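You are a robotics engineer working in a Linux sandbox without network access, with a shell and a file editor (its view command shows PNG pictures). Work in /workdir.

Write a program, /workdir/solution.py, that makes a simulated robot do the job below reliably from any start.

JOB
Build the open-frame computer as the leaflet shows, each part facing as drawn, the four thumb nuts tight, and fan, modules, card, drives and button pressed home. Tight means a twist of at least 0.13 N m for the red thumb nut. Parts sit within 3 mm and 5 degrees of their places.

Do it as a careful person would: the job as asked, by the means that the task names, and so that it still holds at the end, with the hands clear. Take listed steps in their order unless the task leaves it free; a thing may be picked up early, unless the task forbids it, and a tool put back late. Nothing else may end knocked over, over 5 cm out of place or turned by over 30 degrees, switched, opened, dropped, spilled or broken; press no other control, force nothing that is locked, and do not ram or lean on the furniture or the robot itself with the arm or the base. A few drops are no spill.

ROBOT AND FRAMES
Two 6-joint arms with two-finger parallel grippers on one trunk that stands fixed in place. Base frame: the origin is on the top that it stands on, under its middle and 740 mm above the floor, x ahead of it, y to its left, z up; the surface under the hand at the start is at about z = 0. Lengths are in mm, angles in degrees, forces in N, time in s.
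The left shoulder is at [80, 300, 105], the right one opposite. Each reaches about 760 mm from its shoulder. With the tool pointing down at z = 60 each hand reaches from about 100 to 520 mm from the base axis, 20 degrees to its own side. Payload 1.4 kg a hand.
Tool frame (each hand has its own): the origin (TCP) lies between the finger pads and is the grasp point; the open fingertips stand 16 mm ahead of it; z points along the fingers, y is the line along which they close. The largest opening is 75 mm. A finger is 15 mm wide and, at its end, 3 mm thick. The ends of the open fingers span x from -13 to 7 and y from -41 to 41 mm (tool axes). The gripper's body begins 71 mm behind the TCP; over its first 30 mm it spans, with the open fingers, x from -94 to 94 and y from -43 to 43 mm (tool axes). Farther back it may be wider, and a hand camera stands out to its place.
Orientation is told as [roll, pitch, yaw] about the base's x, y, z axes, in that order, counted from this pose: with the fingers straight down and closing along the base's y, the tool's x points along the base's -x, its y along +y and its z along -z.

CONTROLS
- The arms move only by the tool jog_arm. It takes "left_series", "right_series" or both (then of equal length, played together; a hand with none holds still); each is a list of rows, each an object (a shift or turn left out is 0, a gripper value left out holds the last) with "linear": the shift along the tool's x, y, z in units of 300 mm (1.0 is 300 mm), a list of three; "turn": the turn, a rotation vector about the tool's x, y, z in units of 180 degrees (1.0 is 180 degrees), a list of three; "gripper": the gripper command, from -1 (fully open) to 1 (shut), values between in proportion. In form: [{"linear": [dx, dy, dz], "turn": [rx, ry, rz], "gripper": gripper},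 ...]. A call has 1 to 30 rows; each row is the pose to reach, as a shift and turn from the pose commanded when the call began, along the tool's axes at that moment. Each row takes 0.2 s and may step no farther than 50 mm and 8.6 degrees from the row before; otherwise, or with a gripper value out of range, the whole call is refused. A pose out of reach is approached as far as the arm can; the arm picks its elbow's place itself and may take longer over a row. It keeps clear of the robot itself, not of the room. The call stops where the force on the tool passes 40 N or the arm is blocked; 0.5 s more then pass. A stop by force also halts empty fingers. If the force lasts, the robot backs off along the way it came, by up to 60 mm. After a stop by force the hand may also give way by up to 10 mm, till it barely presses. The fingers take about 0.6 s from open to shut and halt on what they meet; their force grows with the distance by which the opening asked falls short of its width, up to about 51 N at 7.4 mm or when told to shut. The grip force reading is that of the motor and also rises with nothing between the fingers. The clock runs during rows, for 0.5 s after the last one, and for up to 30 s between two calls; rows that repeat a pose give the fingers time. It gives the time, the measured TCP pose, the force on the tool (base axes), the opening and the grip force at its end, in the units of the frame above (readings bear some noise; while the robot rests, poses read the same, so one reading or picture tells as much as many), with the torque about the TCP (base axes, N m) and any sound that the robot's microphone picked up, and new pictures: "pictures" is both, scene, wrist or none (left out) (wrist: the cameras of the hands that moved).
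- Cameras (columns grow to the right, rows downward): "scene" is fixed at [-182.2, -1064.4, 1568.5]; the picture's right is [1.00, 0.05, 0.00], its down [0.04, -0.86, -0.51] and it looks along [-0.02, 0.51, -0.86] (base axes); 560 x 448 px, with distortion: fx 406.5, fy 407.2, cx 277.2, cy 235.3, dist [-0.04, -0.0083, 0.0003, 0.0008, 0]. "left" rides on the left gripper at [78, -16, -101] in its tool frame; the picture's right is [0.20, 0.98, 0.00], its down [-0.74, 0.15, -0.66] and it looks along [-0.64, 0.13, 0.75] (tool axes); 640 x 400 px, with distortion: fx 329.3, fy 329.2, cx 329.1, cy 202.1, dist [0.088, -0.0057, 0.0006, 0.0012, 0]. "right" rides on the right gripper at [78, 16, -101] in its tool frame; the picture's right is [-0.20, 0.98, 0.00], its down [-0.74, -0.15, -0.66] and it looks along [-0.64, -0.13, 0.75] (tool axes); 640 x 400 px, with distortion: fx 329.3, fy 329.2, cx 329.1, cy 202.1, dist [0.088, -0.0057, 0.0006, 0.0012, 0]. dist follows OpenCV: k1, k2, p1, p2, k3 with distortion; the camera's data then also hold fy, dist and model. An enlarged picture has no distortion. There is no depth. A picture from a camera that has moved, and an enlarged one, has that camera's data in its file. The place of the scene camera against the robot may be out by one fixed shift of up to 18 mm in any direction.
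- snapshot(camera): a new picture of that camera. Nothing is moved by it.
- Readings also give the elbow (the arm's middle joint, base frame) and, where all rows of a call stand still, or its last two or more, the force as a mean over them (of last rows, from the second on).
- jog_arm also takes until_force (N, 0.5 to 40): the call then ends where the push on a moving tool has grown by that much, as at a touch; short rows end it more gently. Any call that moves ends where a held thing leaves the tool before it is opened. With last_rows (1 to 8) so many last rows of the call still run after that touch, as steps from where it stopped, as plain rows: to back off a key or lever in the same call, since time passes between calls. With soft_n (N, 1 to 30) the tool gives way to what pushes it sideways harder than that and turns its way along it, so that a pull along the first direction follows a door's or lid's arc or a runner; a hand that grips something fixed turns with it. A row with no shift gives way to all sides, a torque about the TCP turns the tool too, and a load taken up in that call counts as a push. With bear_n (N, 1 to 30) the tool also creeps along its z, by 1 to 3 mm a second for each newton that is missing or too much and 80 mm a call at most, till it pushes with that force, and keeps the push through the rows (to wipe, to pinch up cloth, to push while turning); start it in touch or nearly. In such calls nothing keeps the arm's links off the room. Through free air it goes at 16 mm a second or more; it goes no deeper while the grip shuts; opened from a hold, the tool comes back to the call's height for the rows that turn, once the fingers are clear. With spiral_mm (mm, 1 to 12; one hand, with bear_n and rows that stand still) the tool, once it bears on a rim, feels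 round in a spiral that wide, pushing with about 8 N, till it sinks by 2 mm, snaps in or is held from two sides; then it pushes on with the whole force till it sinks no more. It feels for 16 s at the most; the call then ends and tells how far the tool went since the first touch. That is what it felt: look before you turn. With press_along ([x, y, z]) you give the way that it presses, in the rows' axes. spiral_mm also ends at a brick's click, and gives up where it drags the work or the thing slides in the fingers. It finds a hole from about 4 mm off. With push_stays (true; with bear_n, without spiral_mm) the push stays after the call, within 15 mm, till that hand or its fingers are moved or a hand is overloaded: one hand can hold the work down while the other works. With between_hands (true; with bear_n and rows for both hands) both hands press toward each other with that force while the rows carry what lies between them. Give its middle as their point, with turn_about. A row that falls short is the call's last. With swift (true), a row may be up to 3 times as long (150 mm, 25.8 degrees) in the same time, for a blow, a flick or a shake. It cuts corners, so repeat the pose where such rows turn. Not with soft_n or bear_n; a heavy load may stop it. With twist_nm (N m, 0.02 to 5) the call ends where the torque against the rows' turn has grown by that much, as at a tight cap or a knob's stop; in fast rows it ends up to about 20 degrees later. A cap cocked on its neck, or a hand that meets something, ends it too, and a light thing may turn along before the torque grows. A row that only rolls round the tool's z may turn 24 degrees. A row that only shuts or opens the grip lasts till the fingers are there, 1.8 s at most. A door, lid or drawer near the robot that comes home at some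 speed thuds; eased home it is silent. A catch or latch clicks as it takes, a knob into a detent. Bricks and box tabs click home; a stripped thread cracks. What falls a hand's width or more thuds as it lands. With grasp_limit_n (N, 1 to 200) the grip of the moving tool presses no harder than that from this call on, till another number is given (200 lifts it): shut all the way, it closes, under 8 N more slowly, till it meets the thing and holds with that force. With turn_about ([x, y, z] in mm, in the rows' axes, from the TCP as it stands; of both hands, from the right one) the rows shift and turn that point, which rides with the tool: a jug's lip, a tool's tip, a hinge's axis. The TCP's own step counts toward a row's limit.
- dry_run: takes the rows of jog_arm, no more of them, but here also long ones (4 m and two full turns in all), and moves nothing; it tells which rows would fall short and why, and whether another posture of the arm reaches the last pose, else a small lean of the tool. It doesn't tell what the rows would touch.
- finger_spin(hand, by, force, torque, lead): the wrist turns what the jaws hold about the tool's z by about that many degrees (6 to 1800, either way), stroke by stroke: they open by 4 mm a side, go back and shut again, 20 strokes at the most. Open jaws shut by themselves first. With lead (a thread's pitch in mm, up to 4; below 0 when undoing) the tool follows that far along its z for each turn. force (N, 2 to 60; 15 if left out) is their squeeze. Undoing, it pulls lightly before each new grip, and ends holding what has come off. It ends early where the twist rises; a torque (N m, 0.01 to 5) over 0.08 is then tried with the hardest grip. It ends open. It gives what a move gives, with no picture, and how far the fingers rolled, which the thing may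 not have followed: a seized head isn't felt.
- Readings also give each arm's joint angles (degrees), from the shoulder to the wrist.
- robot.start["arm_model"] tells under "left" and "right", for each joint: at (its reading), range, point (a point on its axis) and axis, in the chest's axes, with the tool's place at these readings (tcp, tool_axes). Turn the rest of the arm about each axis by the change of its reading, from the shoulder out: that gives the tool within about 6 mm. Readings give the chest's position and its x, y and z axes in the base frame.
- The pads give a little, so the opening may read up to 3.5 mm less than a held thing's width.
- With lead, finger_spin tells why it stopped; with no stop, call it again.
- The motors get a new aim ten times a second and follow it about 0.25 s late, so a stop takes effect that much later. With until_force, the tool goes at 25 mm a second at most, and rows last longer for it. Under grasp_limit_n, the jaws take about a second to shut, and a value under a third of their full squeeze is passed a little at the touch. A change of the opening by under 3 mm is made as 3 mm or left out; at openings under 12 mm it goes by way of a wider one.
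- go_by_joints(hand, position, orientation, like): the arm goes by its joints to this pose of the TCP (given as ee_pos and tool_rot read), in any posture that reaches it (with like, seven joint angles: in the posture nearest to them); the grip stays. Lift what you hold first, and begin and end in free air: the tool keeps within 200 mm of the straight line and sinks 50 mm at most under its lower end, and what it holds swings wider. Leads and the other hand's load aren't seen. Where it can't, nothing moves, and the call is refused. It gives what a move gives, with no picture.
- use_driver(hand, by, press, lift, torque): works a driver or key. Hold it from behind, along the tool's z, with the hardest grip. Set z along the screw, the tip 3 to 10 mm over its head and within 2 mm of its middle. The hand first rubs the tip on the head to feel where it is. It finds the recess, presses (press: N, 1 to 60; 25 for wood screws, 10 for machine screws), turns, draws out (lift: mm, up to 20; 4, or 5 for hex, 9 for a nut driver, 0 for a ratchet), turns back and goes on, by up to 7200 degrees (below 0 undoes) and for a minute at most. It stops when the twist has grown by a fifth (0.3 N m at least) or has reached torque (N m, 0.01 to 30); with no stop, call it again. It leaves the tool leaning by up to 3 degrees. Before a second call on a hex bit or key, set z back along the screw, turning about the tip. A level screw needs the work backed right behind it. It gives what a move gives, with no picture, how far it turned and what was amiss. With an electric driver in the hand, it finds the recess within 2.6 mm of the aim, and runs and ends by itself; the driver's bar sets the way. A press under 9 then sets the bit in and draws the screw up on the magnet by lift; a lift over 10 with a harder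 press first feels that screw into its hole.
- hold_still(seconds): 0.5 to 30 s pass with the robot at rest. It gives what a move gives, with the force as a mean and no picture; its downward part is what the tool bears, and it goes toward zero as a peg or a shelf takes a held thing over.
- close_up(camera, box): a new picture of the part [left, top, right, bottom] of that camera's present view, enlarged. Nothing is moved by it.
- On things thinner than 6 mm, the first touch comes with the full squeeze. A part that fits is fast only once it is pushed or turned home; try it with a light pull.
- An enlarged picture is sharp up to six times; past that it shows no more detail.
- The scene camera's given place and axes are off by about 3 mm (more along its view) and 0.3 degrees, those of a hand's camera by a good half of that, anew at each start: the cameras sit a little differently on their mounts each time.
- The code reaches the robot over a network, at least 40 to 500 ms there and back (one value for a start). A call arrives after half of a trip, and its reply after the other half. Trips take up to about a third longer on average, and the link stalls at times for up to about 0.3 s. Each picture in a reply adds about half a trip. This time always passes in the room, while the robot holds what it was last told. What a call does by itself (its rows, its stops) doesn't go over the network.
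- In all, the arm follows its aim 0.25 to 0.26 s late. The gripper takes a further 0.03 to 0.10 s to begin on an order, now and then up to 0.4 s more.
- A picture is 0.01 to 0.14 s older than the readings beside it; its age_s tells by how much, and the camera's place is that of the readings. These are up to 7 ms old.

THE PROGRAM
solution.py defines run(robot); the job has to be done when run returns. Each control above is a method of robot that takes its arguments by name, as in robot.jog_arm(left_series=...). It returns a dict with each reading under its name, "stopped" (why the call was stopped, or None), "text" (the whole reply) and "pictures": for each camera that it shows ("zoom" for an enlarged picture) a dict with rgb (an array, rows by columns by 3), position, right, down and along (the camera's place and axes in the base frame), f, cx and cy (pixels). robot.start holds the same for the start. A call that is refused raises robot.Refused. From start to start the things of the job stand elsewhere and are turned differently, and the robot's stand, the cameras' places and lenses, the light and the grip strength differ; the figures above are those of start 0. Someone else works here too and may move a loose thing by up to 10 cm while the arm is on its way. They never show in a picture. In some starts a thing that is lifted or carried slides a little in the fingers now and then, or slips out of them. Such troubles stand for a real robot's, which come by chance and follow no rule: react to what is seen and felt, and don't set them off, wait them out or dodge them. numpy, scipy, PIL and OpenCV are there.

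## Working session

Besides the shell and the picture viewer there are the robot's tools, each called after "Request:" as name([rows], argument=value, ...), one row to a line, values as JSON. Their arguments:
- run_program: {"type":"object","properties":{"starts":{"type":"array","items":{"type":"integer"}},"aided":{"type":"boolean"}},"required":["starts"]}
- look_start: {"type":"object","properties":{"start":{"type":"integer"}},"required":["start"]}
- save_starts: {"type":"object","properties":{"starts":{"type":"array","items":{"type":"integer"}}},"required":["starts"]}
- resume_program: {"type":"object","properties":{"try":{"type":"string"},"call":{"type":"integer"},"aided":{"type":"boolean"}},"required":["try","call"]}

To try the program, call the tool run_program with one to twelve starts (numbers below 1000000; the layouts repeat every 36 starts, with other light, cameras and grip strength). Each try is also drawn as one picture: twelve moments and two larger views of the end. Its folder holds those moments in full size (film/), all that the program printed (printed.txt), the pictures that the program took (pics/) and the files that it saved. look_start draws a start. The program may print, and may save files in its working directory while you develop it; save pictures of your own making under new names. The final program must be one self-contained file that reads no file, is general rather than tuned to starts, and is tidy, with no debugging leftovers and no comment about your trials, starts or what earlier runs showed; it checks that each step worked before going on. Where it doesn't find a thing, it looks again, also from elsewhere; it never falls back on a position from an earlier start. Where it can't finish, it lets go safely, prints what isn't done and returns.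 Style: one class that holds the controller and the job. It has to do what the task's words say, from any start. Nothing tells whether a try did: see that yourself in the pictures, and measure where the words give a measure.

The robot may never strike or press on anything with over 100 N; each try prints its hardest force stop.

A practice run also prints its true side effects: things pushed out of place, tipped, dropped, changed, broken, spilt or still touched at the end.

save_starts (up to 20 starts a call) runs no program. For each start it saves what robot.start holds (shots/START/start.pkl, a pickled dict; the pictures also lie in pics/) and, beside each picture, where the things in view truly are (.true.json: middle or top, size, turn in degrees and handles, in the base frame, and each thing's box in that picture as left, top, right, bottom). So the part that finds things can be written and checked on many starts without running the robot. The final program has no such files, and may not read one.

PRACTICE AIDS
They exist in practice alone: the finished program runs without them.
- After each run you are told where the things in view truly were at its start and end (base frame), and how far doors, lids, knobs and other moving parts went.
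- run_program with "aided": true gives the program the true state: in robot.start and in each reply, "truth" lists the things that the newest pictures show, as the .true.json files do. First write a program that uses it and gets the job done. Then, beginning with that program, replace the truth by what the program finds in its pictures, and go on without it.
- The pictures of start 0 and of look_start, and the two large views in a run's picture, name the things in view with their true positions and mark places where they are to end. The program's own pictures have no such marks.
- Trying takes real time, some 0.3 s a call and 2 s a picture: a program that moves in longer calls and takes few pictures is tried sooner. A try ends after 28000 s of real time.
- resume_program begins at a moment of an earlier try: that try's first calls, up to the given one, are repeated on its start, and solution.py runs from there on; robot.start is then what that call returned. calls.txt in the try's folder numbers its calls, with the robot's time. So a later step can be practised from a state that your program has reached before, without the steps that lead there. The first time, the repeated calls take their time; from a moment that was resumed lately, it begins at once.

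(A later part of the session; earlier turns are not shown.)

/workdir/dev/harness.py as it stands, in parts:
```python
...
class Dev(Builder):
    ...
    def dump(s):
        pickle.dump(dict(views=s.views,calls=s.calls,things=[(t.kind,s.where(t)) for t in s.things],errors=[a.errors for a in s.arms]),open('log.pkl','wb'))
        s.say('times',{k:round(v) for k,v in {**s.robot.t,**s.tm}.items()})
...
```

```bash
cd /workdir && cat src/c_vision.py src/c_wspot.py
```

```text
# ---------------------------------------------------------------- fitting models to pictures

MODEL_ERROR = .2
OPPONENT = np.array([[1 / 3, 1 / 3, 1 / 3], [1.1, -1.1, 0], [.55, .55, -1.1]])


def camera_pose(picture):
    u, _, v = np.linalg.svd(np.array([picture['right'], picture['down'], picture['along']]).T)
    return pose(u @ v, picture['position'])


def make_view(picture):
    """The picture without lens distortion."""
    rgb, f, centre = picture['rgb'], picture['f'], np.array([picture['cx'], picture['cy']])
    valid = np.ones(rgb.shape[:2], bool)
    if 'dist' in picture:
        height, width = valid.shape
        old = np.array([[f, 0, centre[0]], [0, picture['fy'], centre[1]], [0, 0, 1]])
        f, centre = f * 1.125, centre * 1.125 - [20, 6]
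        new = np.array([[f, 0, centre[0]], [0, f, centre[1]], [0, 0, 1]])
        x, y = cv2.initUndistortRectifyMap(old, np.array(picture['dist']), None, new, (width + 40, height + 38), cv2.CV_32FC1)
        valid = (x > 0) & (y > 0) & (x < width - 1) & (y < height - 1)
        rgb = cv2.remap(rgb, x, y, cv2.INTER_CUBIC, borderMode=cv2.BORDER_REPLICATE)
    valid[:3] = valid[-3:] = valid[:, :3] = valid[:, -3:] = False
    return Record(rgb=rgb, f=f, centre=centre, valid=valid, blurred={})


def project(view, X):
    return view.f * X[..., :2] / np.maximum(X[..., 2:], 1) + view.centre


def rays(view, pixels):
    d = np.c_[(pixels - view.centre) / view.f, np.ones(len(pixels))]
    return d / norm(d)[:, None]


def lookup(image, pixels):
    """The image at these pixels, its border standing for all that lies beyond."""
    index = np.clip(np.rint(pixels), 0, [image.shape[1] - 1, image.shape[0] - 1]).astype(int)
    return image[index[..., 1], index[..., 0]]


def cast(scene, directions, up):
    """Sends rays from the origin into a list of (shape, pose): range, what is hit, its shade and whether that is unsure."""
    n = len(directions)
    ranges, hit, shiny = np.full(n, 1e5), np.full(n, -1), directions @ up > -.25
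    shade = np.tile(np.array(COLOURS['wood'], float), (n, 1))
    for number, (model, T) in enumerate(scene):
        middle = apply(T, model.middle)
        along = directions @ middle
        k = np.flatnonzero((middle @ middle - along ** 2 < model.radius ** 2) & (along > -model.radius))
        if not len(k):
            continue
        slope = (directions[k] @ T[:3, :3]).astype(np.float32) @ model.normals.T
        slope[slope == 0] = 1e-9
        t = (model.offsets + model.normals @ (T[:3, 3] @ T[:3, :3]).astype(np.float32)) / slope
        entering = np.where(slope < 0, t, -1e6)
        near = np.maximum.reduceat(entering, model.first, 1)
        near[(near > np.minimum.reduceat(np.where(slope > 0, t, 1e6), model.first, 1)) | (near < 0)] = 1e6
        closer = near.min(1) < ranges[k]
        k, near = k[closer], near[closer]
        solid = near.argmin(1)
        face = np.where(model.owner == solid[:, None], entering[closer], -1e7).argmax(1)
        light = .6 + .4 * np.clip(model.normals[face] @ (up @ T[:3, :3]), -.5, 1)
        ranges[k], hit[k] = near.min(1), number * 1000 + solid
        shiny[k] = (model.names[solid] == 'steel') | (slope[closer][np.arange(len(k)), face] > -.2)
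        shade[k] = model.colours[solid] * light[:, None]
    return ranges, hit, shade, shiny


def visible_edges(view, model, M, others, most):
    """The edge points of the model at M (camera frame) that show, with the step in colour expected across each."""
    E = model.edges
    X, t = apply(M, E[:, :3]), E[:, 3:6] @ M[:3, :3].T
    k = E[:, 6] != 0
    v = X[k] - t[k] * (X[k] * t[k]).sum(1)[:, None]
    d = norm(v)[:, None] + 1e-6
    sine = np.clip(E[k, 6:7] / d, -.9, .9)
    X[k] += E[k, 6:7] * (np.cross(t[k], v) * np.sqrt(1 - sine ** 2) - sine * v) / d
    u, tangent = project(view, X), t[:, :2] - X[:, :2] * t[:, 2:] / np.maximum(X[:, 2:], 1)
    k = np.flatnonzero((X[:, 2] > 15) & lookup(view.valid, u) & (norm(tangent) > .15))
    k = k[np.linspace(0, len(k) - 1, min(len(k), 3 * most)).astype(int)]
    u, X, n = u[k], X[k], np.c_[-tangent[k, 1], tangent[k, 0]] / norm(tangent[k])[:, None]
    side = n * max(1., view.f / 600)
    ranges, hit, shade, shiny = (a.reshape((3, len(k)) + a.shape[1:])
                                 for a in cast([(model, M)] + others, rays(view, np.r_[u - side, u + side, u]), view.up))
    change = (np.log(shade[1] + 10) - np.log(shade[0] + 10)) @ OPPONENT.T
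    g = np.flatnonzero((ranges[2] > norm(X) - .8) & (hit[:2] == E[k, 7]).any(0) & (norm(change) > .12)
                       & ((hit[0] != hit[1]) | model.sharp[E[k, 7].astype(int)]))
    cell = np.floor(u[g] / 3.5) @ [3, 3000] + np.rint(np.abs(n[g, 0]) * 2)
    g = g[np.sort(np.unique(cell, return_index=True)[1])]
    g = g[np.linspace(0, len(g) - 1, min(len(g), most)).astype(int)]
    X, n = X[g], n[g]
    slope = view.f / X[:, 2:] * np.c_[n, -(n * X[:, :2]).sum(1) / X[:, 2]] @ M[:3, :3]
    return Record(u=u[g], n=n, change=change[g], shiny=shiny[:2].any(0)[g], crease=(hit[0] == hit[1])[g],
                  weight=E[k[g], 8], run=E[k[g], 9], depth=X[:, 2], J=np.c_[slope, np.cross(apply(inv(M), X), slope)])


def edge_candidates(view, e, reach, blur, count):
    """For each edge point, where picture edges cross its normal and how well each looks like the one expected."""
    if blur not in view.blurred:
        view.blurred[blur] = cv2.GaussianBlur(view.rgb.astype(np.float32), (0, 0), blur)
    step = max(.5, .6 * blur)
    offsets = np.arange(-np.ceil(reach / step) - 2, np.ceil(reach / step) + 3) * step
    P = e.u[:, None] + offsets[:, None] * e.n[:, None]
    along = np.c_[-e.n[:, 1], e.n[:, 0]][:, None] * max(1.5, 1.5 * blur)
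    profile = sum(cv2.remap(view.blurred[blur], (P + a * along).astype(np.float32), None, cv2.INTER_LINEAR,
                            borderMode=cv2.BORDER_REPLICATE) for a in (-1, 0, 1)) / 3
    slope, offsets = norm(profile[:, 2:] - profile[:, :-2]), offsets[1:-1]
    h = int(np.ceil(1.6 * max(blur, .9) / step))
    logs = np.log(np.pad(profile, ((0, 0), (h, h), (0, 0)), 'edge') + 10) @ OPPONENT.T.astype(np.float32)
    change = (logs[:, 2 * h:] - logs[:, :-2 * h])[:, 1:-1]
    size, expected, tint = norm(change) + 1e-6, norm(e.change)[:, None], norm(e.change[:, 1:])[:, None] + 1e-6
    cosine = np.einsum('nki,ni->nk', change, e.change) / size / expected
    tinted = np.einsum('nki,ni->nk', change[..., 1:], e.change[:, 1:]) / tint ** 2
    like = np.clip((cosine - .1) / .7, 0, 1)
    like = np.where(tint > .3, np.maximum(like * np.clip(.3 + 4 * tinted, .15, 1), np.clip(tinted / .45, 0, .9)), like)
    unsure = (e.shiny | e.crease)[:, None] | (expected < .45)
    like = np.maximum(like, .6 * unsure)
    faint = np.where(unsure, .08, np.clip(.25 * expected, .1, .3))
    peak = np.zeros(slope.shape, bool)
    peak[:, 1:-1] = (slope[:, 1:-1] > np.maximum(slope[:, :-2], 1.5 * step)) & (slope[:, 1:-1] >= slope[:, 2:])
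    quality = like * size ** 2 / (size ** 2 + faint ** 2) * peak * lookup(view.valid, P[:, 1:-1])
    j = np.argsort(-quality * (1 - .3 * np.abs(offsets) / reach), 1)[:, :count]
    i, inner = np.arange(len(j))[:, None], np.clip(j, 1, len(offsets) - 2)
    a, b, c = slope[i, inner - 1], slope[i, inner], slope[i, inner + 1]
    return offsets[j] + step * np.clip(.5 * (a - c) / np.minimum(a - 2 * b + c, -1e-6), -.5, .5), quality[i, j]


def weighted_slopes(view, e, trust):
    """Turns the edge points' offsets into information about the pose, given that each edge of the model is a little off."""
    runs = e.run == np.unique(e.run)[:, None]
    flaws = runs @ ((MODEL_ERROR * view.f / e.depth) ** 2 + .05) / runs.sum(1)
    shared = runs * trust
    return e.J.T * trust - (shared @ e.J).T / (shared.sum(1) + 1 / flaws) @ shared


def fit(view, model, prior, cov, others, rng):
    """The likeliest pose of the model in the camera frame, the share of its edges found, and the information matrix
    and vector that the view gives about a step from that pose."""
    M, stiffness, fine = prior, inv(cov), float(np.clip(view.f / 900, .7, 1.5))
    for attempt in range(6):
        e = visible_edges(view, model, M, others, 250 if attempt < 1 else 400)
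        if len(e.u) < 8:
            return None
        J, away, weight = e.J, between(prior, M), e.weight * min(1., 120 / e.weight.sum())
        doubt = np.sqrt(np.percentile(((J @ cov) * J).sum(1), 85))
        reach = np.clip(2.8 * doubt, 4 * fine, 60 * fine)
        offsets, quality = edge_candidates(view, e, reach, fine if reach < 14 * fine else 2 * fine, 4 if reach < 15 else 7)
        steps, scales = np.zeros((1, 6)), np.geomspace(1.8 * fine, .7 * fine, 6)
        if doubt > 1.2 * fine:
            scale = max(doubt / 5, 1.2 * fine)
            steps = np.r_[steps, 1.2 * rng.standard_normal((int(min(150 * doubt, 2500)), 6)) @ np.linalg.cholesky(cov).T]
            grid = np.linspace(-reach, reach, 61)[:, None]
            table = (quality[:, None] * np.exp(-.5 * ((grid - offsets[:, None]) / scale) ** 2)).max(2) * weight[:, None]
            table[:, [0, -1]] = 0
            cells = np.clip(np.rint((steps @ J.T + reach) * 30 / reach), 0, 60).astype(int)
            merit = table[np.arange(len(J)), cells].sum(1) - .25 * ((steps + away) @ stiffness * (steps + away)).sum(1)
            steps, scales = steps[np.argsort(-merit)[:10]], np.geomspace(1.3 * scale, max(fine, scale / 3), 8)
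        slop = .7 * MODEL_ERROR * view.f / e.depth
        for scale in scales:
            errors, variance = offsets - (steps @ J.T)[..., None], scale ** 2 + slop ** 2
            belief = quality * np.exp(-.5 * errors ** 2 / variance[:, None])
            total = belief.sum(2)
            trust = weight * total / (total + .15) / variance
            info = (J.T * trust[:, None]) @ J
            pull = (trust * (belief * errors).sum(2) / (total + 1e-9)) @ J - (steps + away) @ stiffness
            steps = steps + np.linalg.solve(info + stiffness, pull[..., None])[..., 0]
        best = (belief.max(2) @ weight - .25 * ((steps + away) @ stiffness * (steps + away)).sum(1)).argmax()
        M, moved = nudge(M, steps[best]), J @ steps[best]
        if len(steps) == 1 and np.abs(moved).max() < 1.5 * fine:
            break
        cov = inv(stiffness + info[best] / (30 if len(steps) > 1 else 5))
    found = (quality * np.exp(-.5 * ((offsets - moved[:, None]) / np.hypot(1.1 * fine, slop)[:, None]) ** 2)).max(1)
    seen = (belief * offsets).sum(2)[best] / (total[best] + 1e-9) - moved
    weighted = weighted_slopes(view, e, trust[best])
    step, score, count = between(prior, M), found @ weight / weight.sum(), e.weight.sum()
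    return Record(M=M, step=step, info=weighted @ J, pull=weighted @ seen, score=score, count=count,
                  good=score > .33 + 2 / count and step @ stiffness @ step < 60)


# ---------------------------------------------------------------- spotting parts by their colours

TONES = dict(wood=(-.1, 0, 0, .3, .06, .11), black=(-1.15, -.23, -.46, .33, .09, .13), hole=(-1.3, -.24, -.48, .4, .09, .13),
             grey=(-.35, -.25, -.48, .33, .05, .08), steel=(-.1, -.23, -.44, .42, .08, .11),
             plate=(.25, -.26, -.5, .3, .05, .07), white=(.3, -.23, -.44, .33, .05, .09), cream=(.4, -.22, -.36, .25, .05, .08),
             pcb=(-.47, -.85, -.46, .33, .22, .1), green=(-.22, -.97, -.24, .25, .2, .09), blue=(-.8, -.78, -1.28, .45, .24, .27),
             purple=(-.2, .1, -.97, .33, .11, .16), red=(-.96, 1.25, .55, .42, .33, .3), orange=(-.09, .37, .66, .33, .11, .25),
             yellow=(.2, -.12, .6, .25, .08, .2), teal=(-.9, -.38, -.58, .36, .18, .15))
OUTLOOKS = np.array([(np.sqrt(1 - z * z) * np.cos(2.4 * k), np.sqrt(1 - z * z) * np.sin(2.4 * k), z)
                     for k, z in enumerate(np.linspace(.2, .995, 48))])
SAMPLES = 120
CHART = np.stack(np.meshgrid(np.arange(0, 900, 5), np.arange(-900, 900, 5), 0), -1)[:, :, 0]
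CONVINCING = .27


def pattern(kind, key, places=(EYE,), stand=None, load=()):
    """How parts of a kind may rest: the colour that marks them, their poses over a point of the table, their stand,
    and the shapes and poses of what lies on them."""
    members = [(SHAPES[kind], place) for place in places] + ([(SHAPES[stand], EYE)] if stand else []) + list(load)
    corners = np.concatenate([apply(place, model.hull) for model, place in members])
    return Record(kind=kind, key=list(TONES).index(key), places=places, stand=stand, members=members, portraits=None,
                  middle=(corners.min(0) + corners.max(0)) / 2, radius=norm(np.ptp(corners, axis=0)) / 2)


DELIVERED = [pattern('frame', 'black', [at(z=PLATE_Z)]), pattern('board', 'pcb', [at(z=21.6)], 'board_stand'),
             pattern('card', 'green', [at(-1.2, 0, 4)], 'card_stand'),
             pattern('drive', 'blue', [at(20, 0, 4), at(-20, 0, 4)], 'drive_stand'),
             pattern('module', 'purple', [at(0, 18.9, 4), at(0, -18.9, 4)], 'module_stand'),
             pattern('sink', 'black'), pattern('fan', 'white'), pattern('chip', 'yellow', [at(z=14)], 'chip_stand'),
             pattern('button', 'green'), pattern('nut', 'red'), pattern('spacer', 'white')]
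LEFT_OVER = ([pattern('drive', 'blue', [at(x, 0, 4)], 'drive_stand') for x in (20, -20)]
             + [pattern('module', 'purple', [at(0, y, 4)], 'module_stand') for y in (18.9, -18.9)])
FALLEN = ([pattern('board', 'pcb', [at(z=1.6)]), pattern('chip', 'yellow')]
          + [pattern(kind, key, [lie]) for kind, key in zip(LYING, ('white', 'red', 'black', 'purple', 'black', 'blue'))
             for lie in LYING[kind]])


def portraits(sought):
    """For each outlook on a pattern: points on and round it, and the colours that show there."""
    if sought.portraits is None:
        rng, grid, distance = np.random.default_rng(0), np.linspace(-1.15, 1.15, 64) * sought.radius, 250 + sought.radius
        aims = np.array([(x, y, distance) for y in grid for x in grid])
        aims, rows = aims / norm(aims)[:, None], []
        for outlook in OUTLOOKS:
            camera = pose(Rotation.align_vectors([-outlook], [[0, 0, 1]])[0].as_matrix(), sought.middle + distance * outlook)
            ranges, hit, _, _ = cast([(model, inv(camera) @ place) for model, place in sought.members], aims, camera[2, :3])
            colours = np.array([0 if h < 0 else list(TONES).index(sought.members[h // 1000][0].names[h % 1000]) for h in hit])
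            away, nearest = distance_transform_edt(hit.reshape(64, 64) < 0, return_indices=True)
            points = apply(camera, aims * ranges.reshape(64, 64)[tuple(nearest)].reshape(-1, 1))
            useful = ((away == 0) | (away > 1.5) & (away < 6)).ravel()
            chance = useful * np.maximum(np.bincount(colours[useful])[colours], 20) ** -.6
            rows.append(np.c_[points, colours][rng.choice(len(aims), SAMPLES, p=chance / chance.sum())])
        sought.portraits = np.array(rows, np.float32)
    return sought.portraits


def colour_maps(tones):
    """For each colour and pixel, how well the two agree, from 0 to 1. The last map is for all that things may lie on."""
    table = np.array(list(TONES.values()), np.float32)
    maps = [1 / (1 + (((tones - row[:3]) ** 2 @ row[3:] ** -2) / 6) ** 2) for row in table]
    return np.array(maps + [np.max([maps[list(TONES).index(ground)] for ground in ('wood', 'plate', 'pcb', 'grey')], 0)])


def likeness(view, sought, M, raised):
    """For poses of a pattern in the camera frame: the share of it that lies in view, and how well its colours agree there."""
    eyes = -np.einsum('nij,ni->nj', M[:, :3, :3], M[:, :3, 3]) - sought.middle
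    rows, M = portraits(sought)[(eyes @ OUTLOOKS.T).argmax(1)], M.astype(np.float32)
    X, colours = rows[..., :3] @ M[:, :3, :3].transpose(0, 2, 1) + M[:, None, :3, 3], rows[..., 3].astype(int)
    u, v = (np.clip(X[..., axis] * (float(view.f) / np.maximum(X[..., 2], 1)) + float(view.centre[axis] + .5), 0,
                    view.open.shape[1 - axis] - 1).astype(int) for axis in (0, 1))
    shown, cells = view.open[v, u], colours + len(TONES) * np.arange(len(M))[:, None]
    agreeing = shown * view.maps[colours - raised * (colours == 0), v, u]
    whole, seen, agreed = (np.bincount(cells.ravel(), np.ravel(weights), len(M) * len(TONES)).reshape(len(M), -1)
                           for weights in (np.ones(cells.shape), shown, agreeing))
    weights, key = seen + 25 * (np.arange(len(TONES)) == sought.key), sought.key
    share = np.minimum(seen[:, 1:].sum(1) / whole[:, 1:].sum(1).clip(1), 1.3 * seen[:, key] / whole[:, key].clip(1))
    return share, np.exp((weights * np.log((agreed + .1) / (seen + 1) + .03)).sum(1) / weights.sum(1))


def on_table(points):
    return (points[..., 0] > -20) & (points[..., 0] < 700) & (np.abs(points[..., 1]) < 860)


def spot(view, camera, sought, rng, raised=False):
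    """Sightings, best first: poses at which a pattern would give the colours of the view. It rests on the table or,
    if raised, at any height and slant on other things."""
    radius, back, marks = sought.radius, inv(camera), portraits(sought).reshape(-1, 4)
    marks = marks[marks[:, 3] == sought.key, :3]
    _, blobs, stats, _ = cv2.connectedComponentsWithStats((view.unexplained & (view.maps[sought.key] > .5)).astype(np.uint8))
    v, u = np.nonzero((blobs > 0) & (stats[blobs, 4] > 5))
    if not len(u):
        return []
    chance = stats[blobs[v, u], 4] ** (-.3 if radius > 100 else -.7)
    k = rng.choice(len(u), min(4000 if radius > 25 else 1200, 400 + 4 * len(u)), p=chance / chance.sum())
    sight, marks = rays(view, np.c_[u[k], v[k]]) @ camera[:3, :3].T, marks[rng.integers(len(marks), size=len(k))]
    yaws, heights = rng.uniform(0, 2 * np.pi, len(k)), raised * rng.uniform(5, 45, len(k))
    hits = camera[:3, 3] + sight * (marks[:, 2:] + heights[:, None] - camera[2, 3]) / sight[:, 2:]
    centres = hits[:, :2] @ [1, 1j] - marks[:, :2] @ [1, 1j] * np.exp(1j * yaws)

    def poses(guesses):
        T = np.tile(EYE, (len(guesses), 1, 1))
        T[:, :3, :3], T[:, :3, 3] = Rotation.from_euler('xyz', guesses[:, 3:]).as_matrix(), guesses[:, :3]
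        return T

    def merit(guesses):
        share, agreement = likeness(view, sought, back @ poses(guesses), raised)
        likely = on_table(guesses[:, :2]) & (guesses[:, 2] > -3) & (guesses[:, 2] < 75) & (norm(guesses[:, 3:5]) < .7)
        return agreement * np.minimum(share / (.45 if radius > 100 else .7), 1) * likely

    guesses, best = np.c_[centres.real, centres.imag, heights, 0 * yaws, 0 * yaws, yaws], []
    merits = merit(guesses)
    while len(best) < 12 and merits.max() > .2:
        best.append(guesses[merits.argmax()])
        alike = (radius < 25) | (np.cos(guesses[:, 5] - best[-1][5]) > .8)
        merits[alike & (norm(guesses[:, :2] - best[-1][:2]) < .4 * radius + 4)] = 0
    if not best:
        return []
    best, slant = np.array(best), raised * (radius > 25)
    for scale in np.geomspace(.14, .012, 20 if raised else 9):
        steps = rng.normal(0, scale, (len(best), 30, 6)) * (np.arange(30) > 0)[:, None]
        trials = best[:, None] + steps * [radius, radius, 0, slant, slant, 1.3]
        trials[..., :3] += .7 * raised * steps[..., 2:3] * (trials[..., :3] - camera[:3, 3])
        merits = merit(trials.reshape(-1, 6)).reshape(-1, 30)
        best = trials[np.arange(len(best)), merits.argmax(1)]
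    return sorted((Record(sought=sought, T=T, agreement=agreement, raised=raised)
                   for agreement, T in zip(merits.max(1), poses(best))), key=lambda sighting: -sighting.agreement)
```

```bash
cd /workdir && cp -r src /tmp/src_before && cat > wrap.py <<'E'
"""Wraps long lines of src/ inside their brackets (the syntax tree stays the same)."""
import glob,io,tokenize,ast,textwrap,re
W=120
PRI={'for':0,'if':1.2,'else':1.2,',':1,'or':1.5,'and':2,'|':2.5,'&':3,'+':3.5,'-':3.6,'@':5,'*':5,'/':5}
def once(s,skip):
    L=s.split('\n');toks=[t for t in tokenize.generate_tokens(io.StringIO(s).readline)]
    stack=[];cands={};opens={};infor=[]
    for i,t in enumerate(toks):
        r,c=t.start
        if t.type==tokenize.OP and t.string in '([{': stack.append([r,c+1,False])
        elif t.type==tokenize.OP and t.string in ')]}': b=stack.pop();opens.setdefault(b[0],[]).append((b[1],r))
        elif stack and t.type in (tokenize.OP,tokenize.NAME):
            if t.string=='for': stack[-1][2]=True
            if t.string=='in': stack[-1][2]=False
            if t.string in PRI:
                p=toks[i-1]
                if t.string==',':
                    if not stack[-1][2] and toks[i+1].start[0]==r: cands.setdefault(r,[]).append((len(stack),1,toks[i+1].start[1],stack[-1][1]))
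                elif p.end[0]==r and p.end[1]<c and toks[i+1].start[1]>t.end[1]:
                    cands.setdefault(r,[]).append((len(stack),PRI[t.string],c,stack[-1][1]))
    for r,l in enumerate(L,1):
        if len(l)>W and l not in skip:
            ok=[(d*2.2+p+ind/25+(len(l)-c<14)*1.2+(c-ind<10)*3-c/200,c,ind) for d,p,c,ind in cands.get(r,[]) if len(l[:c].rstrip())<=W and ind+len(l)-c<=W and c>ind+1]
            if not ok or min(ok)[0]>8.2 or l.rstrip().endswith(',') : skip.add(l);continue
            _,c,ind=min(ok)
            for col,end in sorted(opens.get(r,[]))[:]:
                if col>c and end>r:
                    for k in range(r,end): L[k]=L[k][c-ind:] if L[k].startswith(' '*(c-ind)) else L[k]
                    break
            L[r-1:r]=[l[:c].rstrip(),' '*ind+l[c:]]
            return '\n'.join(L)
for f in sorted(glob.glob('/workdir/src/[a-y]_*.py')):
    s=open(f).read();pre='class A:\n' if s.lstrip('\n').startswith(' ') else '';s=pre+s;tree=ast.dump(ast.parse(s));skip=set()
    while (n:=once(s,skip)): s=n
    assert ast.dump(ast.parse(s))==tree
    open(f,'w').write(s[len(pre):])
E
python wrap.py; diff -r /tmp/src_before src | grep '^>' | cut -c3- | head -130
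```

```text
        return [run for a, b in cores
                for run in solid_edges(prism(oblong(a[0], b[0], a[1], b[1]), a[2], b[2], ''), step)]
        solids += [disc(-22.1 - 8 * k, 48.2, 3, 0, 7.5, 'steel', 0),
                   disc(-22.1 - 8 * k, 48.2, 2.8, 7.5, 7.5 + INK, 'white', .5)]
        x, y = cv2.initUndistortRectifyMap(old, np.array(picture['dist']), None, new,
                                           (width + 40, height + 38), cv2.CV_32FC1)
                                 for a in cast([(model, M)] + others,
                                               rays(view, np.r_[u - side, u + side, u]), view.up))
        offsets, quality = edge_candidates(view, e, reach, fine if reach < 14 * fine else 2 * fine,
                                           4 if reach < 15 else 7)
            steps = np.r_[steps,
                          1.2 * rng.standard_normal((int(min(150 * doubt, 2500)), 6)) @ np.linalg.cholesky(cov).T]
        rng, grid, distance = np.random.default_rng(0), np.linspace(-1.15, 1.15,
                                                                    64) * sought.radius, 250 + sought.radius
            camera = pose(Rotation.align_vectors([-outlook], [[0, 0, 1]])[0].as_matrix(),
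                          sought.middle + distance * outlook)
            ranges, hit, _, _ = cast([(model, inv(camera) @ place) for model, place in sought.members], aims,
                                     camera[2, :3])
            colours = np.array([0 if h < 0 else list(TONES).index(sought.members[h // 1000][0].names[h % 1000])
                                for h in hit])
    return [(at(x, y, z + 4 * np.sin(lean * DEG) ** 2, yaw, lean) @ DOWN @ at(z=-PAD), width,
             cost + np.hypot(x, y) / 20)
    spots = [(u, heights[-1], range(-70, 71, 10))
             for u in along] + [(u, heights[0], range(140, 221, 20)) for u in along[::2]]
    left, right = (np.array([apply(T, hand_balls(width, side)[telling, :3])
                             for T, width in zip(part.grips, part.widths)])
            if other is not None and other.good and other.score > max(score + .08,
                                                                      ample) and other.count > .7 * found.count:
        own = own_gap(arm.side, q - arm.errors[OFFSET],
                      np.r_[guarded_balls(width, arm.side), load + [0, 0, 0, 8]]) - self.leeway
        return np.concatenate([links, apply(frames[:, 6], hand[:, :3])],
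                              1), np.r_[[r for _, _, r in ARM_BALLS], hand[:, 3]], own
        return np.minimum(2 * own, [min(gap(room, points[2:n], radii[2:n]), gap(room, points[n:], radii[n:]))
                                    for points in centres])
                lifted = q + self.rng.uniform([-8, -35, -20, -30, -8, -15],
                                              [8, 0, 25, 10, 8, 15]) * self.rng.uniform(.2, 1.3)
        return {arm.name + '_series': [dict(linear=(s[:3] / 300).tolist(), turn=(s[3:] / np.pi).tolist())
                                       for s in steps]}
        strides = np.maximum(norm(np.diff(tools[:, :3, 3], axis=0)),
                             3.5 * norm(np.diff(tools[:, :3, :3], axis=0).reshape(-1, 9)) / DEG)
            if not self.drive(arm, [self.command(arm, q + move, direction, extra)] * 3
                              + [self.command(arm, q + move, 0)]):
        hands, table = (cv2.resize(cv2.dilate(mask.reshape(u.shape).astype(np.uint8), np.ones((3, 3))),
                                   (width, height)) > 0
        doubt, tilt = np.sqrt(np.diag(H @ self.cov @ H.T)), np.array(TILT.get(sought.kind,
                                                                              (.15, .15))) + 4 * sighting.raised
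        shifts = np.eye(3) * (.05 * model.radius
                              + 1.5) ** 2 + np.outer(eye, eye) * (doubt[2] / norm(eye) + .04 * sighting.raised) ** 2
        turn = EYE if known is None or W[2,
                                         2] < .7 else min(turns, key=lambda turn: norm(between(known.T, W @ turn)[3:]))
            sightings = [one for sought in patterns if sought.kind == kind
                         for one in spot(view, camera, sought, self.rng)]
                        or any(norm(step[:3]) < .15 * sought.radius and (abs(step[5]) < .3 or sought.radius < 25)
                               for step in steps)):
        sightings = [one for sought in patterns + FALLEN if sought.kind == kind
                     for raised in (False, True)[:1 + (not sought.stand)]
        for thing in sorted(self.all_of(kind), key=lambda one: -one.merit
                            - 9 * (one.holder is not None or one.placed and kind != 'frame')):
            if len(kept) < KIT[kind] and all(norm(self.where(thing)[:3, 3] - self.where(one)[:3, 3]) > 13
                                             for one in kept):
        probes = np.r_[foot + 8j, foot + 24j, foot - 10j,
                       [side * x - 85j for side in (-1, 1) for x in range(218, 260, 4)]]
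            T = arm.home @ at(yaw=swing) @ at(285 - 45 * (abs(swing) > 60), 0, 75, 0,
                                              -16) @ at(yaw=roll * arm.side) @ DOWN
                if self.frames(arm, q[k])[6, 2, 3] > height / 2 + 15 and self.clearance(arm, q[k], arm.width,
                                                                                        room)[0] > 28:
        sought = pattern('frame', 'black', [at(z=PLATE_Z)], None,
                         [(thing.shape, inv(level(old)) @ thing.T) for thing in load])
            arm = None if self.all_of('frame') else self.overlook(old[:3, 3]
                                                                  + self.rng.normal(0, [spread_out, spread_out, 0]))
        hindrance = np.clip(-self.balls(arm, q[0] + push * self.thrust(arm, q[0], tool[:3, 3]), width)[2][0] / 4, 0,
                            8) if push else 0
        costs = np.array([self.reach_cost(arm, tools, part.mouth + 18 if putting else part.rise + 5)
                          for arm in self.arms])
            width, push = self.opening(thing, part.widths[k],
                                       putting), part.push * (putting and part.snaps and not part.aside[k])
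        poses[:, :3, 3] = self.rng.uniform([220, -90, 190], [440, 90, 340],
                                           (count, 3)) - poses[:, :3, :3] @ thing.shape.middle
            checks = [(first, holds[0], lambda *hold: taking[1](*hold)),
                      (last, holds[-1], lambda *hold: putting[1](*hold))]
        return sorted((thing for thing in self.things if thing.kind != 'leaflet'),
                      key=lambda thing: -thing.shape.radius)
        shares = [(min(step / (3 if np.any(sideways) else 6), 1), np.clip(step / 5 - .4, 0, 1))
                  for step in range(1, 13)]
        allowed, mouth = [.45, .45, 1, 1.8, 1.8,
                          1e3 if part.round else .5 / thing.shape.radius / DEG], mouth_height(thing.kind, seat)
            linked = any(seen & HOSTS and (eye is arm or thing.kind in seen)
                         for eye, seen in zip(eyes, map(set.union, wide, close)))
                eyes = [arm] + [partner] * self.watch(partner, goal(mouth + 5)[:3, 3], thing,
                                                      spread(allowed[:3], allowed[3:]))
                free = np.minimum(self.slack(arm, q),
                                  self.slack(arm, self.solve(arm, at(z=25) @ seat @ tools[:60]))) > 4
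                self.restart(thing, pose(level(thing.T @ turn)[:3, :3], apply(host.T @ seat, (0, 0, part.rest))),
                             spread(1, 1.5))
            alike = np.exp(-norm(grips[:, :3, 3] - grips[k, :3, 3]) / 20
                           - norm((grips - grips[k])[:, :3, :3].reshape(-1, 9)))
```

```bash
cd /workdir && awk 'length>120{print FILENAME":"FNR": "$0}' src/[a-y]*.py | cut -c5-
```

```text
b_shapes.py:96:                   names=np.array([s.colour for s in solids]), colours=np.array([COLOURS[s.colour] for s in solids], float),
b_shapes.py:191:     module=shape([rounded(.45, box(0, 0, 130.3, 6.56, 8.4, 34, 'white')), box(45.2, 0, 29.8, 7.08, 26.2, 34.1, 'purple', 2),
b_shapes.py:195:                  box(0, -6, 6.75, 58, 0, 6, 'black', .5), box(0, 61.7, 56.4, 61, 0, INK, 'white', 1, at(3.38, yaw=90, roll=90))]),
c_vision.py:45:     """Sends rays from the origin into a list of (shape, pose): range, what is hit, its shade and whether that is unsure."""
c_vision.py:133:     """Turns the edge points' offsets into information about the pose, given that each edge of the model is a little off."""
c_wspot.py:3: TONES = dict(wood=(-.1, 0, 0, .3, .06, .11), black=(-1.15, -.23, -.46, .33, .09, .13), hole=(-1.3, -.24, -.48, .4, .09, .13),
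c_wspot.py:5:              plate=(.25, -.26, -.5, .3, .05, .07), white=(.3, -.23, -.44, .33, .05, .09), cream=(.4, -.22, -.36, .25, .05, .08),
c_wspot.py:6:              pcb=(-.47, -.85, -.46, .33, .22, .1), green=(-.22, -.97, -.24, .25, .2, .09), blue=(-.8, -.78, -1.28, .45, .24, .27),
c_wspot.py:7:              purple=(-.2, .1, -.97, .33, .11, .16), red=(-.96, 1.25, .55, .42, .33, .3), orange=(-.09, .37, .66, .33, .11, .25),
c_wspot.py:62:     """For each colour and pixel, how well the two agree, from 0 to 1. The last map is for all that things may lie on."""
c_wspot.py:65:     return np.array(maps + [np.max([maps[list(TONES).index(ground)] for ground in ('wood', 'plate', 'pcb', 'grey')], 0)])
c_wspot.py:69:     """For poses of a pattern in the camera frame: the share of it that lies in view, and how well its colours agree there."""
c_wspot.py:93:     _, blobs, stats, _ = cv2.connectedComponentsWithStats((view.unexplained & (view.maps[sought.key] > .5)).astype(np.uint8))
d_parts.py:16:     """Tool poses in a part's frame that put the pads on these spots and close across the part's y turned by each yaw."""
d_parts.py:45:                   turns=np.array([at(yaw=yaw) for yaw in turns]), round=len(turns) > 4, play=play, rise=rise, mouth=mouth,
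d_parts.py:53:     board=part(grips(43, (0, 180), [(2, 63.8, 12)], range(-30, 31, 10), -3), [0], 6, 20, STUD - 16, weight=3, stands=False),
d_parts.py:57:     sink=part(grips(56, (0, 180), [(0, 0, 22)], LEANS) + grips(55, (90, 270), [(0, 0, 23)], LEANS, .5), (0, 180), 8, 15, 15,
d_parts.py:122:     return np.array([(cdist(right.reshape(-1, 3), hand).reshape(len(right), len(radii), -1) - radii - radii[:, None]).min((1, 2))
e_ctrl.py:218:         upsets: covariances to allow for in turn, each with the score under which it is tried and the one it must reach."""
e_ctrl.py:236:         """Measures things in a new picture and returns the kinds that are clearly made out. The subject may have shifted.
e_ctrl.py:367:             return 'would meet' not in self.robot.dry_run(**self.series(arm, [self.command(arm, q, 0) for q in path]))['text']
e_ctrl.py:396:         """Makes the commanded pose known again; if the robot refuses that here, the shoulder is raised a little first."""
e_ctrl.py:514:         """Random postures in which the camera has a point in view beside the fingers, its distances and lines of sight."""
e_ctrl.py:521:         usable = (self.slack(arm, q) > 6) & (np.abs(x) < .5) & (z > 0) & (y > -.42) & (y < .6 * np.abs(x) - .25) & (sight[:, 2] < -.22)
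f_find.py:54:         known = min((thing for thing in self.all_of(kind) if thing.holder is None and not any(thing is one for one in view.matched)),
f_find.py:149:             if not any(thing is one for one in view.matched) and X[:, 2].min() > 20 and lookup(view.open, project(view, X)).mean() > .9:
f_find.py:174:         """Puts the leaflet, which only stands in the way, where the map shows paper along its foot and wood round it."""
f_find.py:182:             return guesses[(lookup(np.tanh(self.paper), np.stack([points.real, points.imag + 900], -1) / 5) @ signs).argmax()]
f_find.py:200:             room, costs = self.obstacles(arm), np.abs(distance - height) / 60 + 3 * sight[:, 2] + self.rng.random(len(q))
g_plan.py:31:         tells for one of them what crowding adds, and which way round the thing is best put or how the hand best comes."""
g_plan.py:44:             (turn,), cost = cheapest(costs[side, k], lambda turn: self.crowding(self.arms[side], at(z=2) @ tools[k, turn],
g_plan.py:46:             return np.inf if cost == np.inf else cost - costs[side, k].min(), part.turns[turn] if putting else part.askew[k, turn]
h_hand.py:83:         fits = [fit(view, stand.shape, inv(self.camera(arm)) @ at(z=z) @ stand.T, spread([3, 3, 1.5], [1 + z / 8, 1 + z / 8, 2]),
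h_hand.py:222:             """Whether the frame or the board is made out from afar and closely, and by a camera that knows the thing's place."""
h_hand.py:239:             """Touching the rim tells the depth at which the camera sees a small thing; then it is pushed toward the hole."""
h_hand.py:307:         """Takes a thing that lies loose in its seat by the middle and pushes it home. Returns whether it is made out."""
i_nuts.py:4:         """The best way for an arm to turn a nut on its seat: its worth, and the tool poses of a stroke in the seat's frame."""
```

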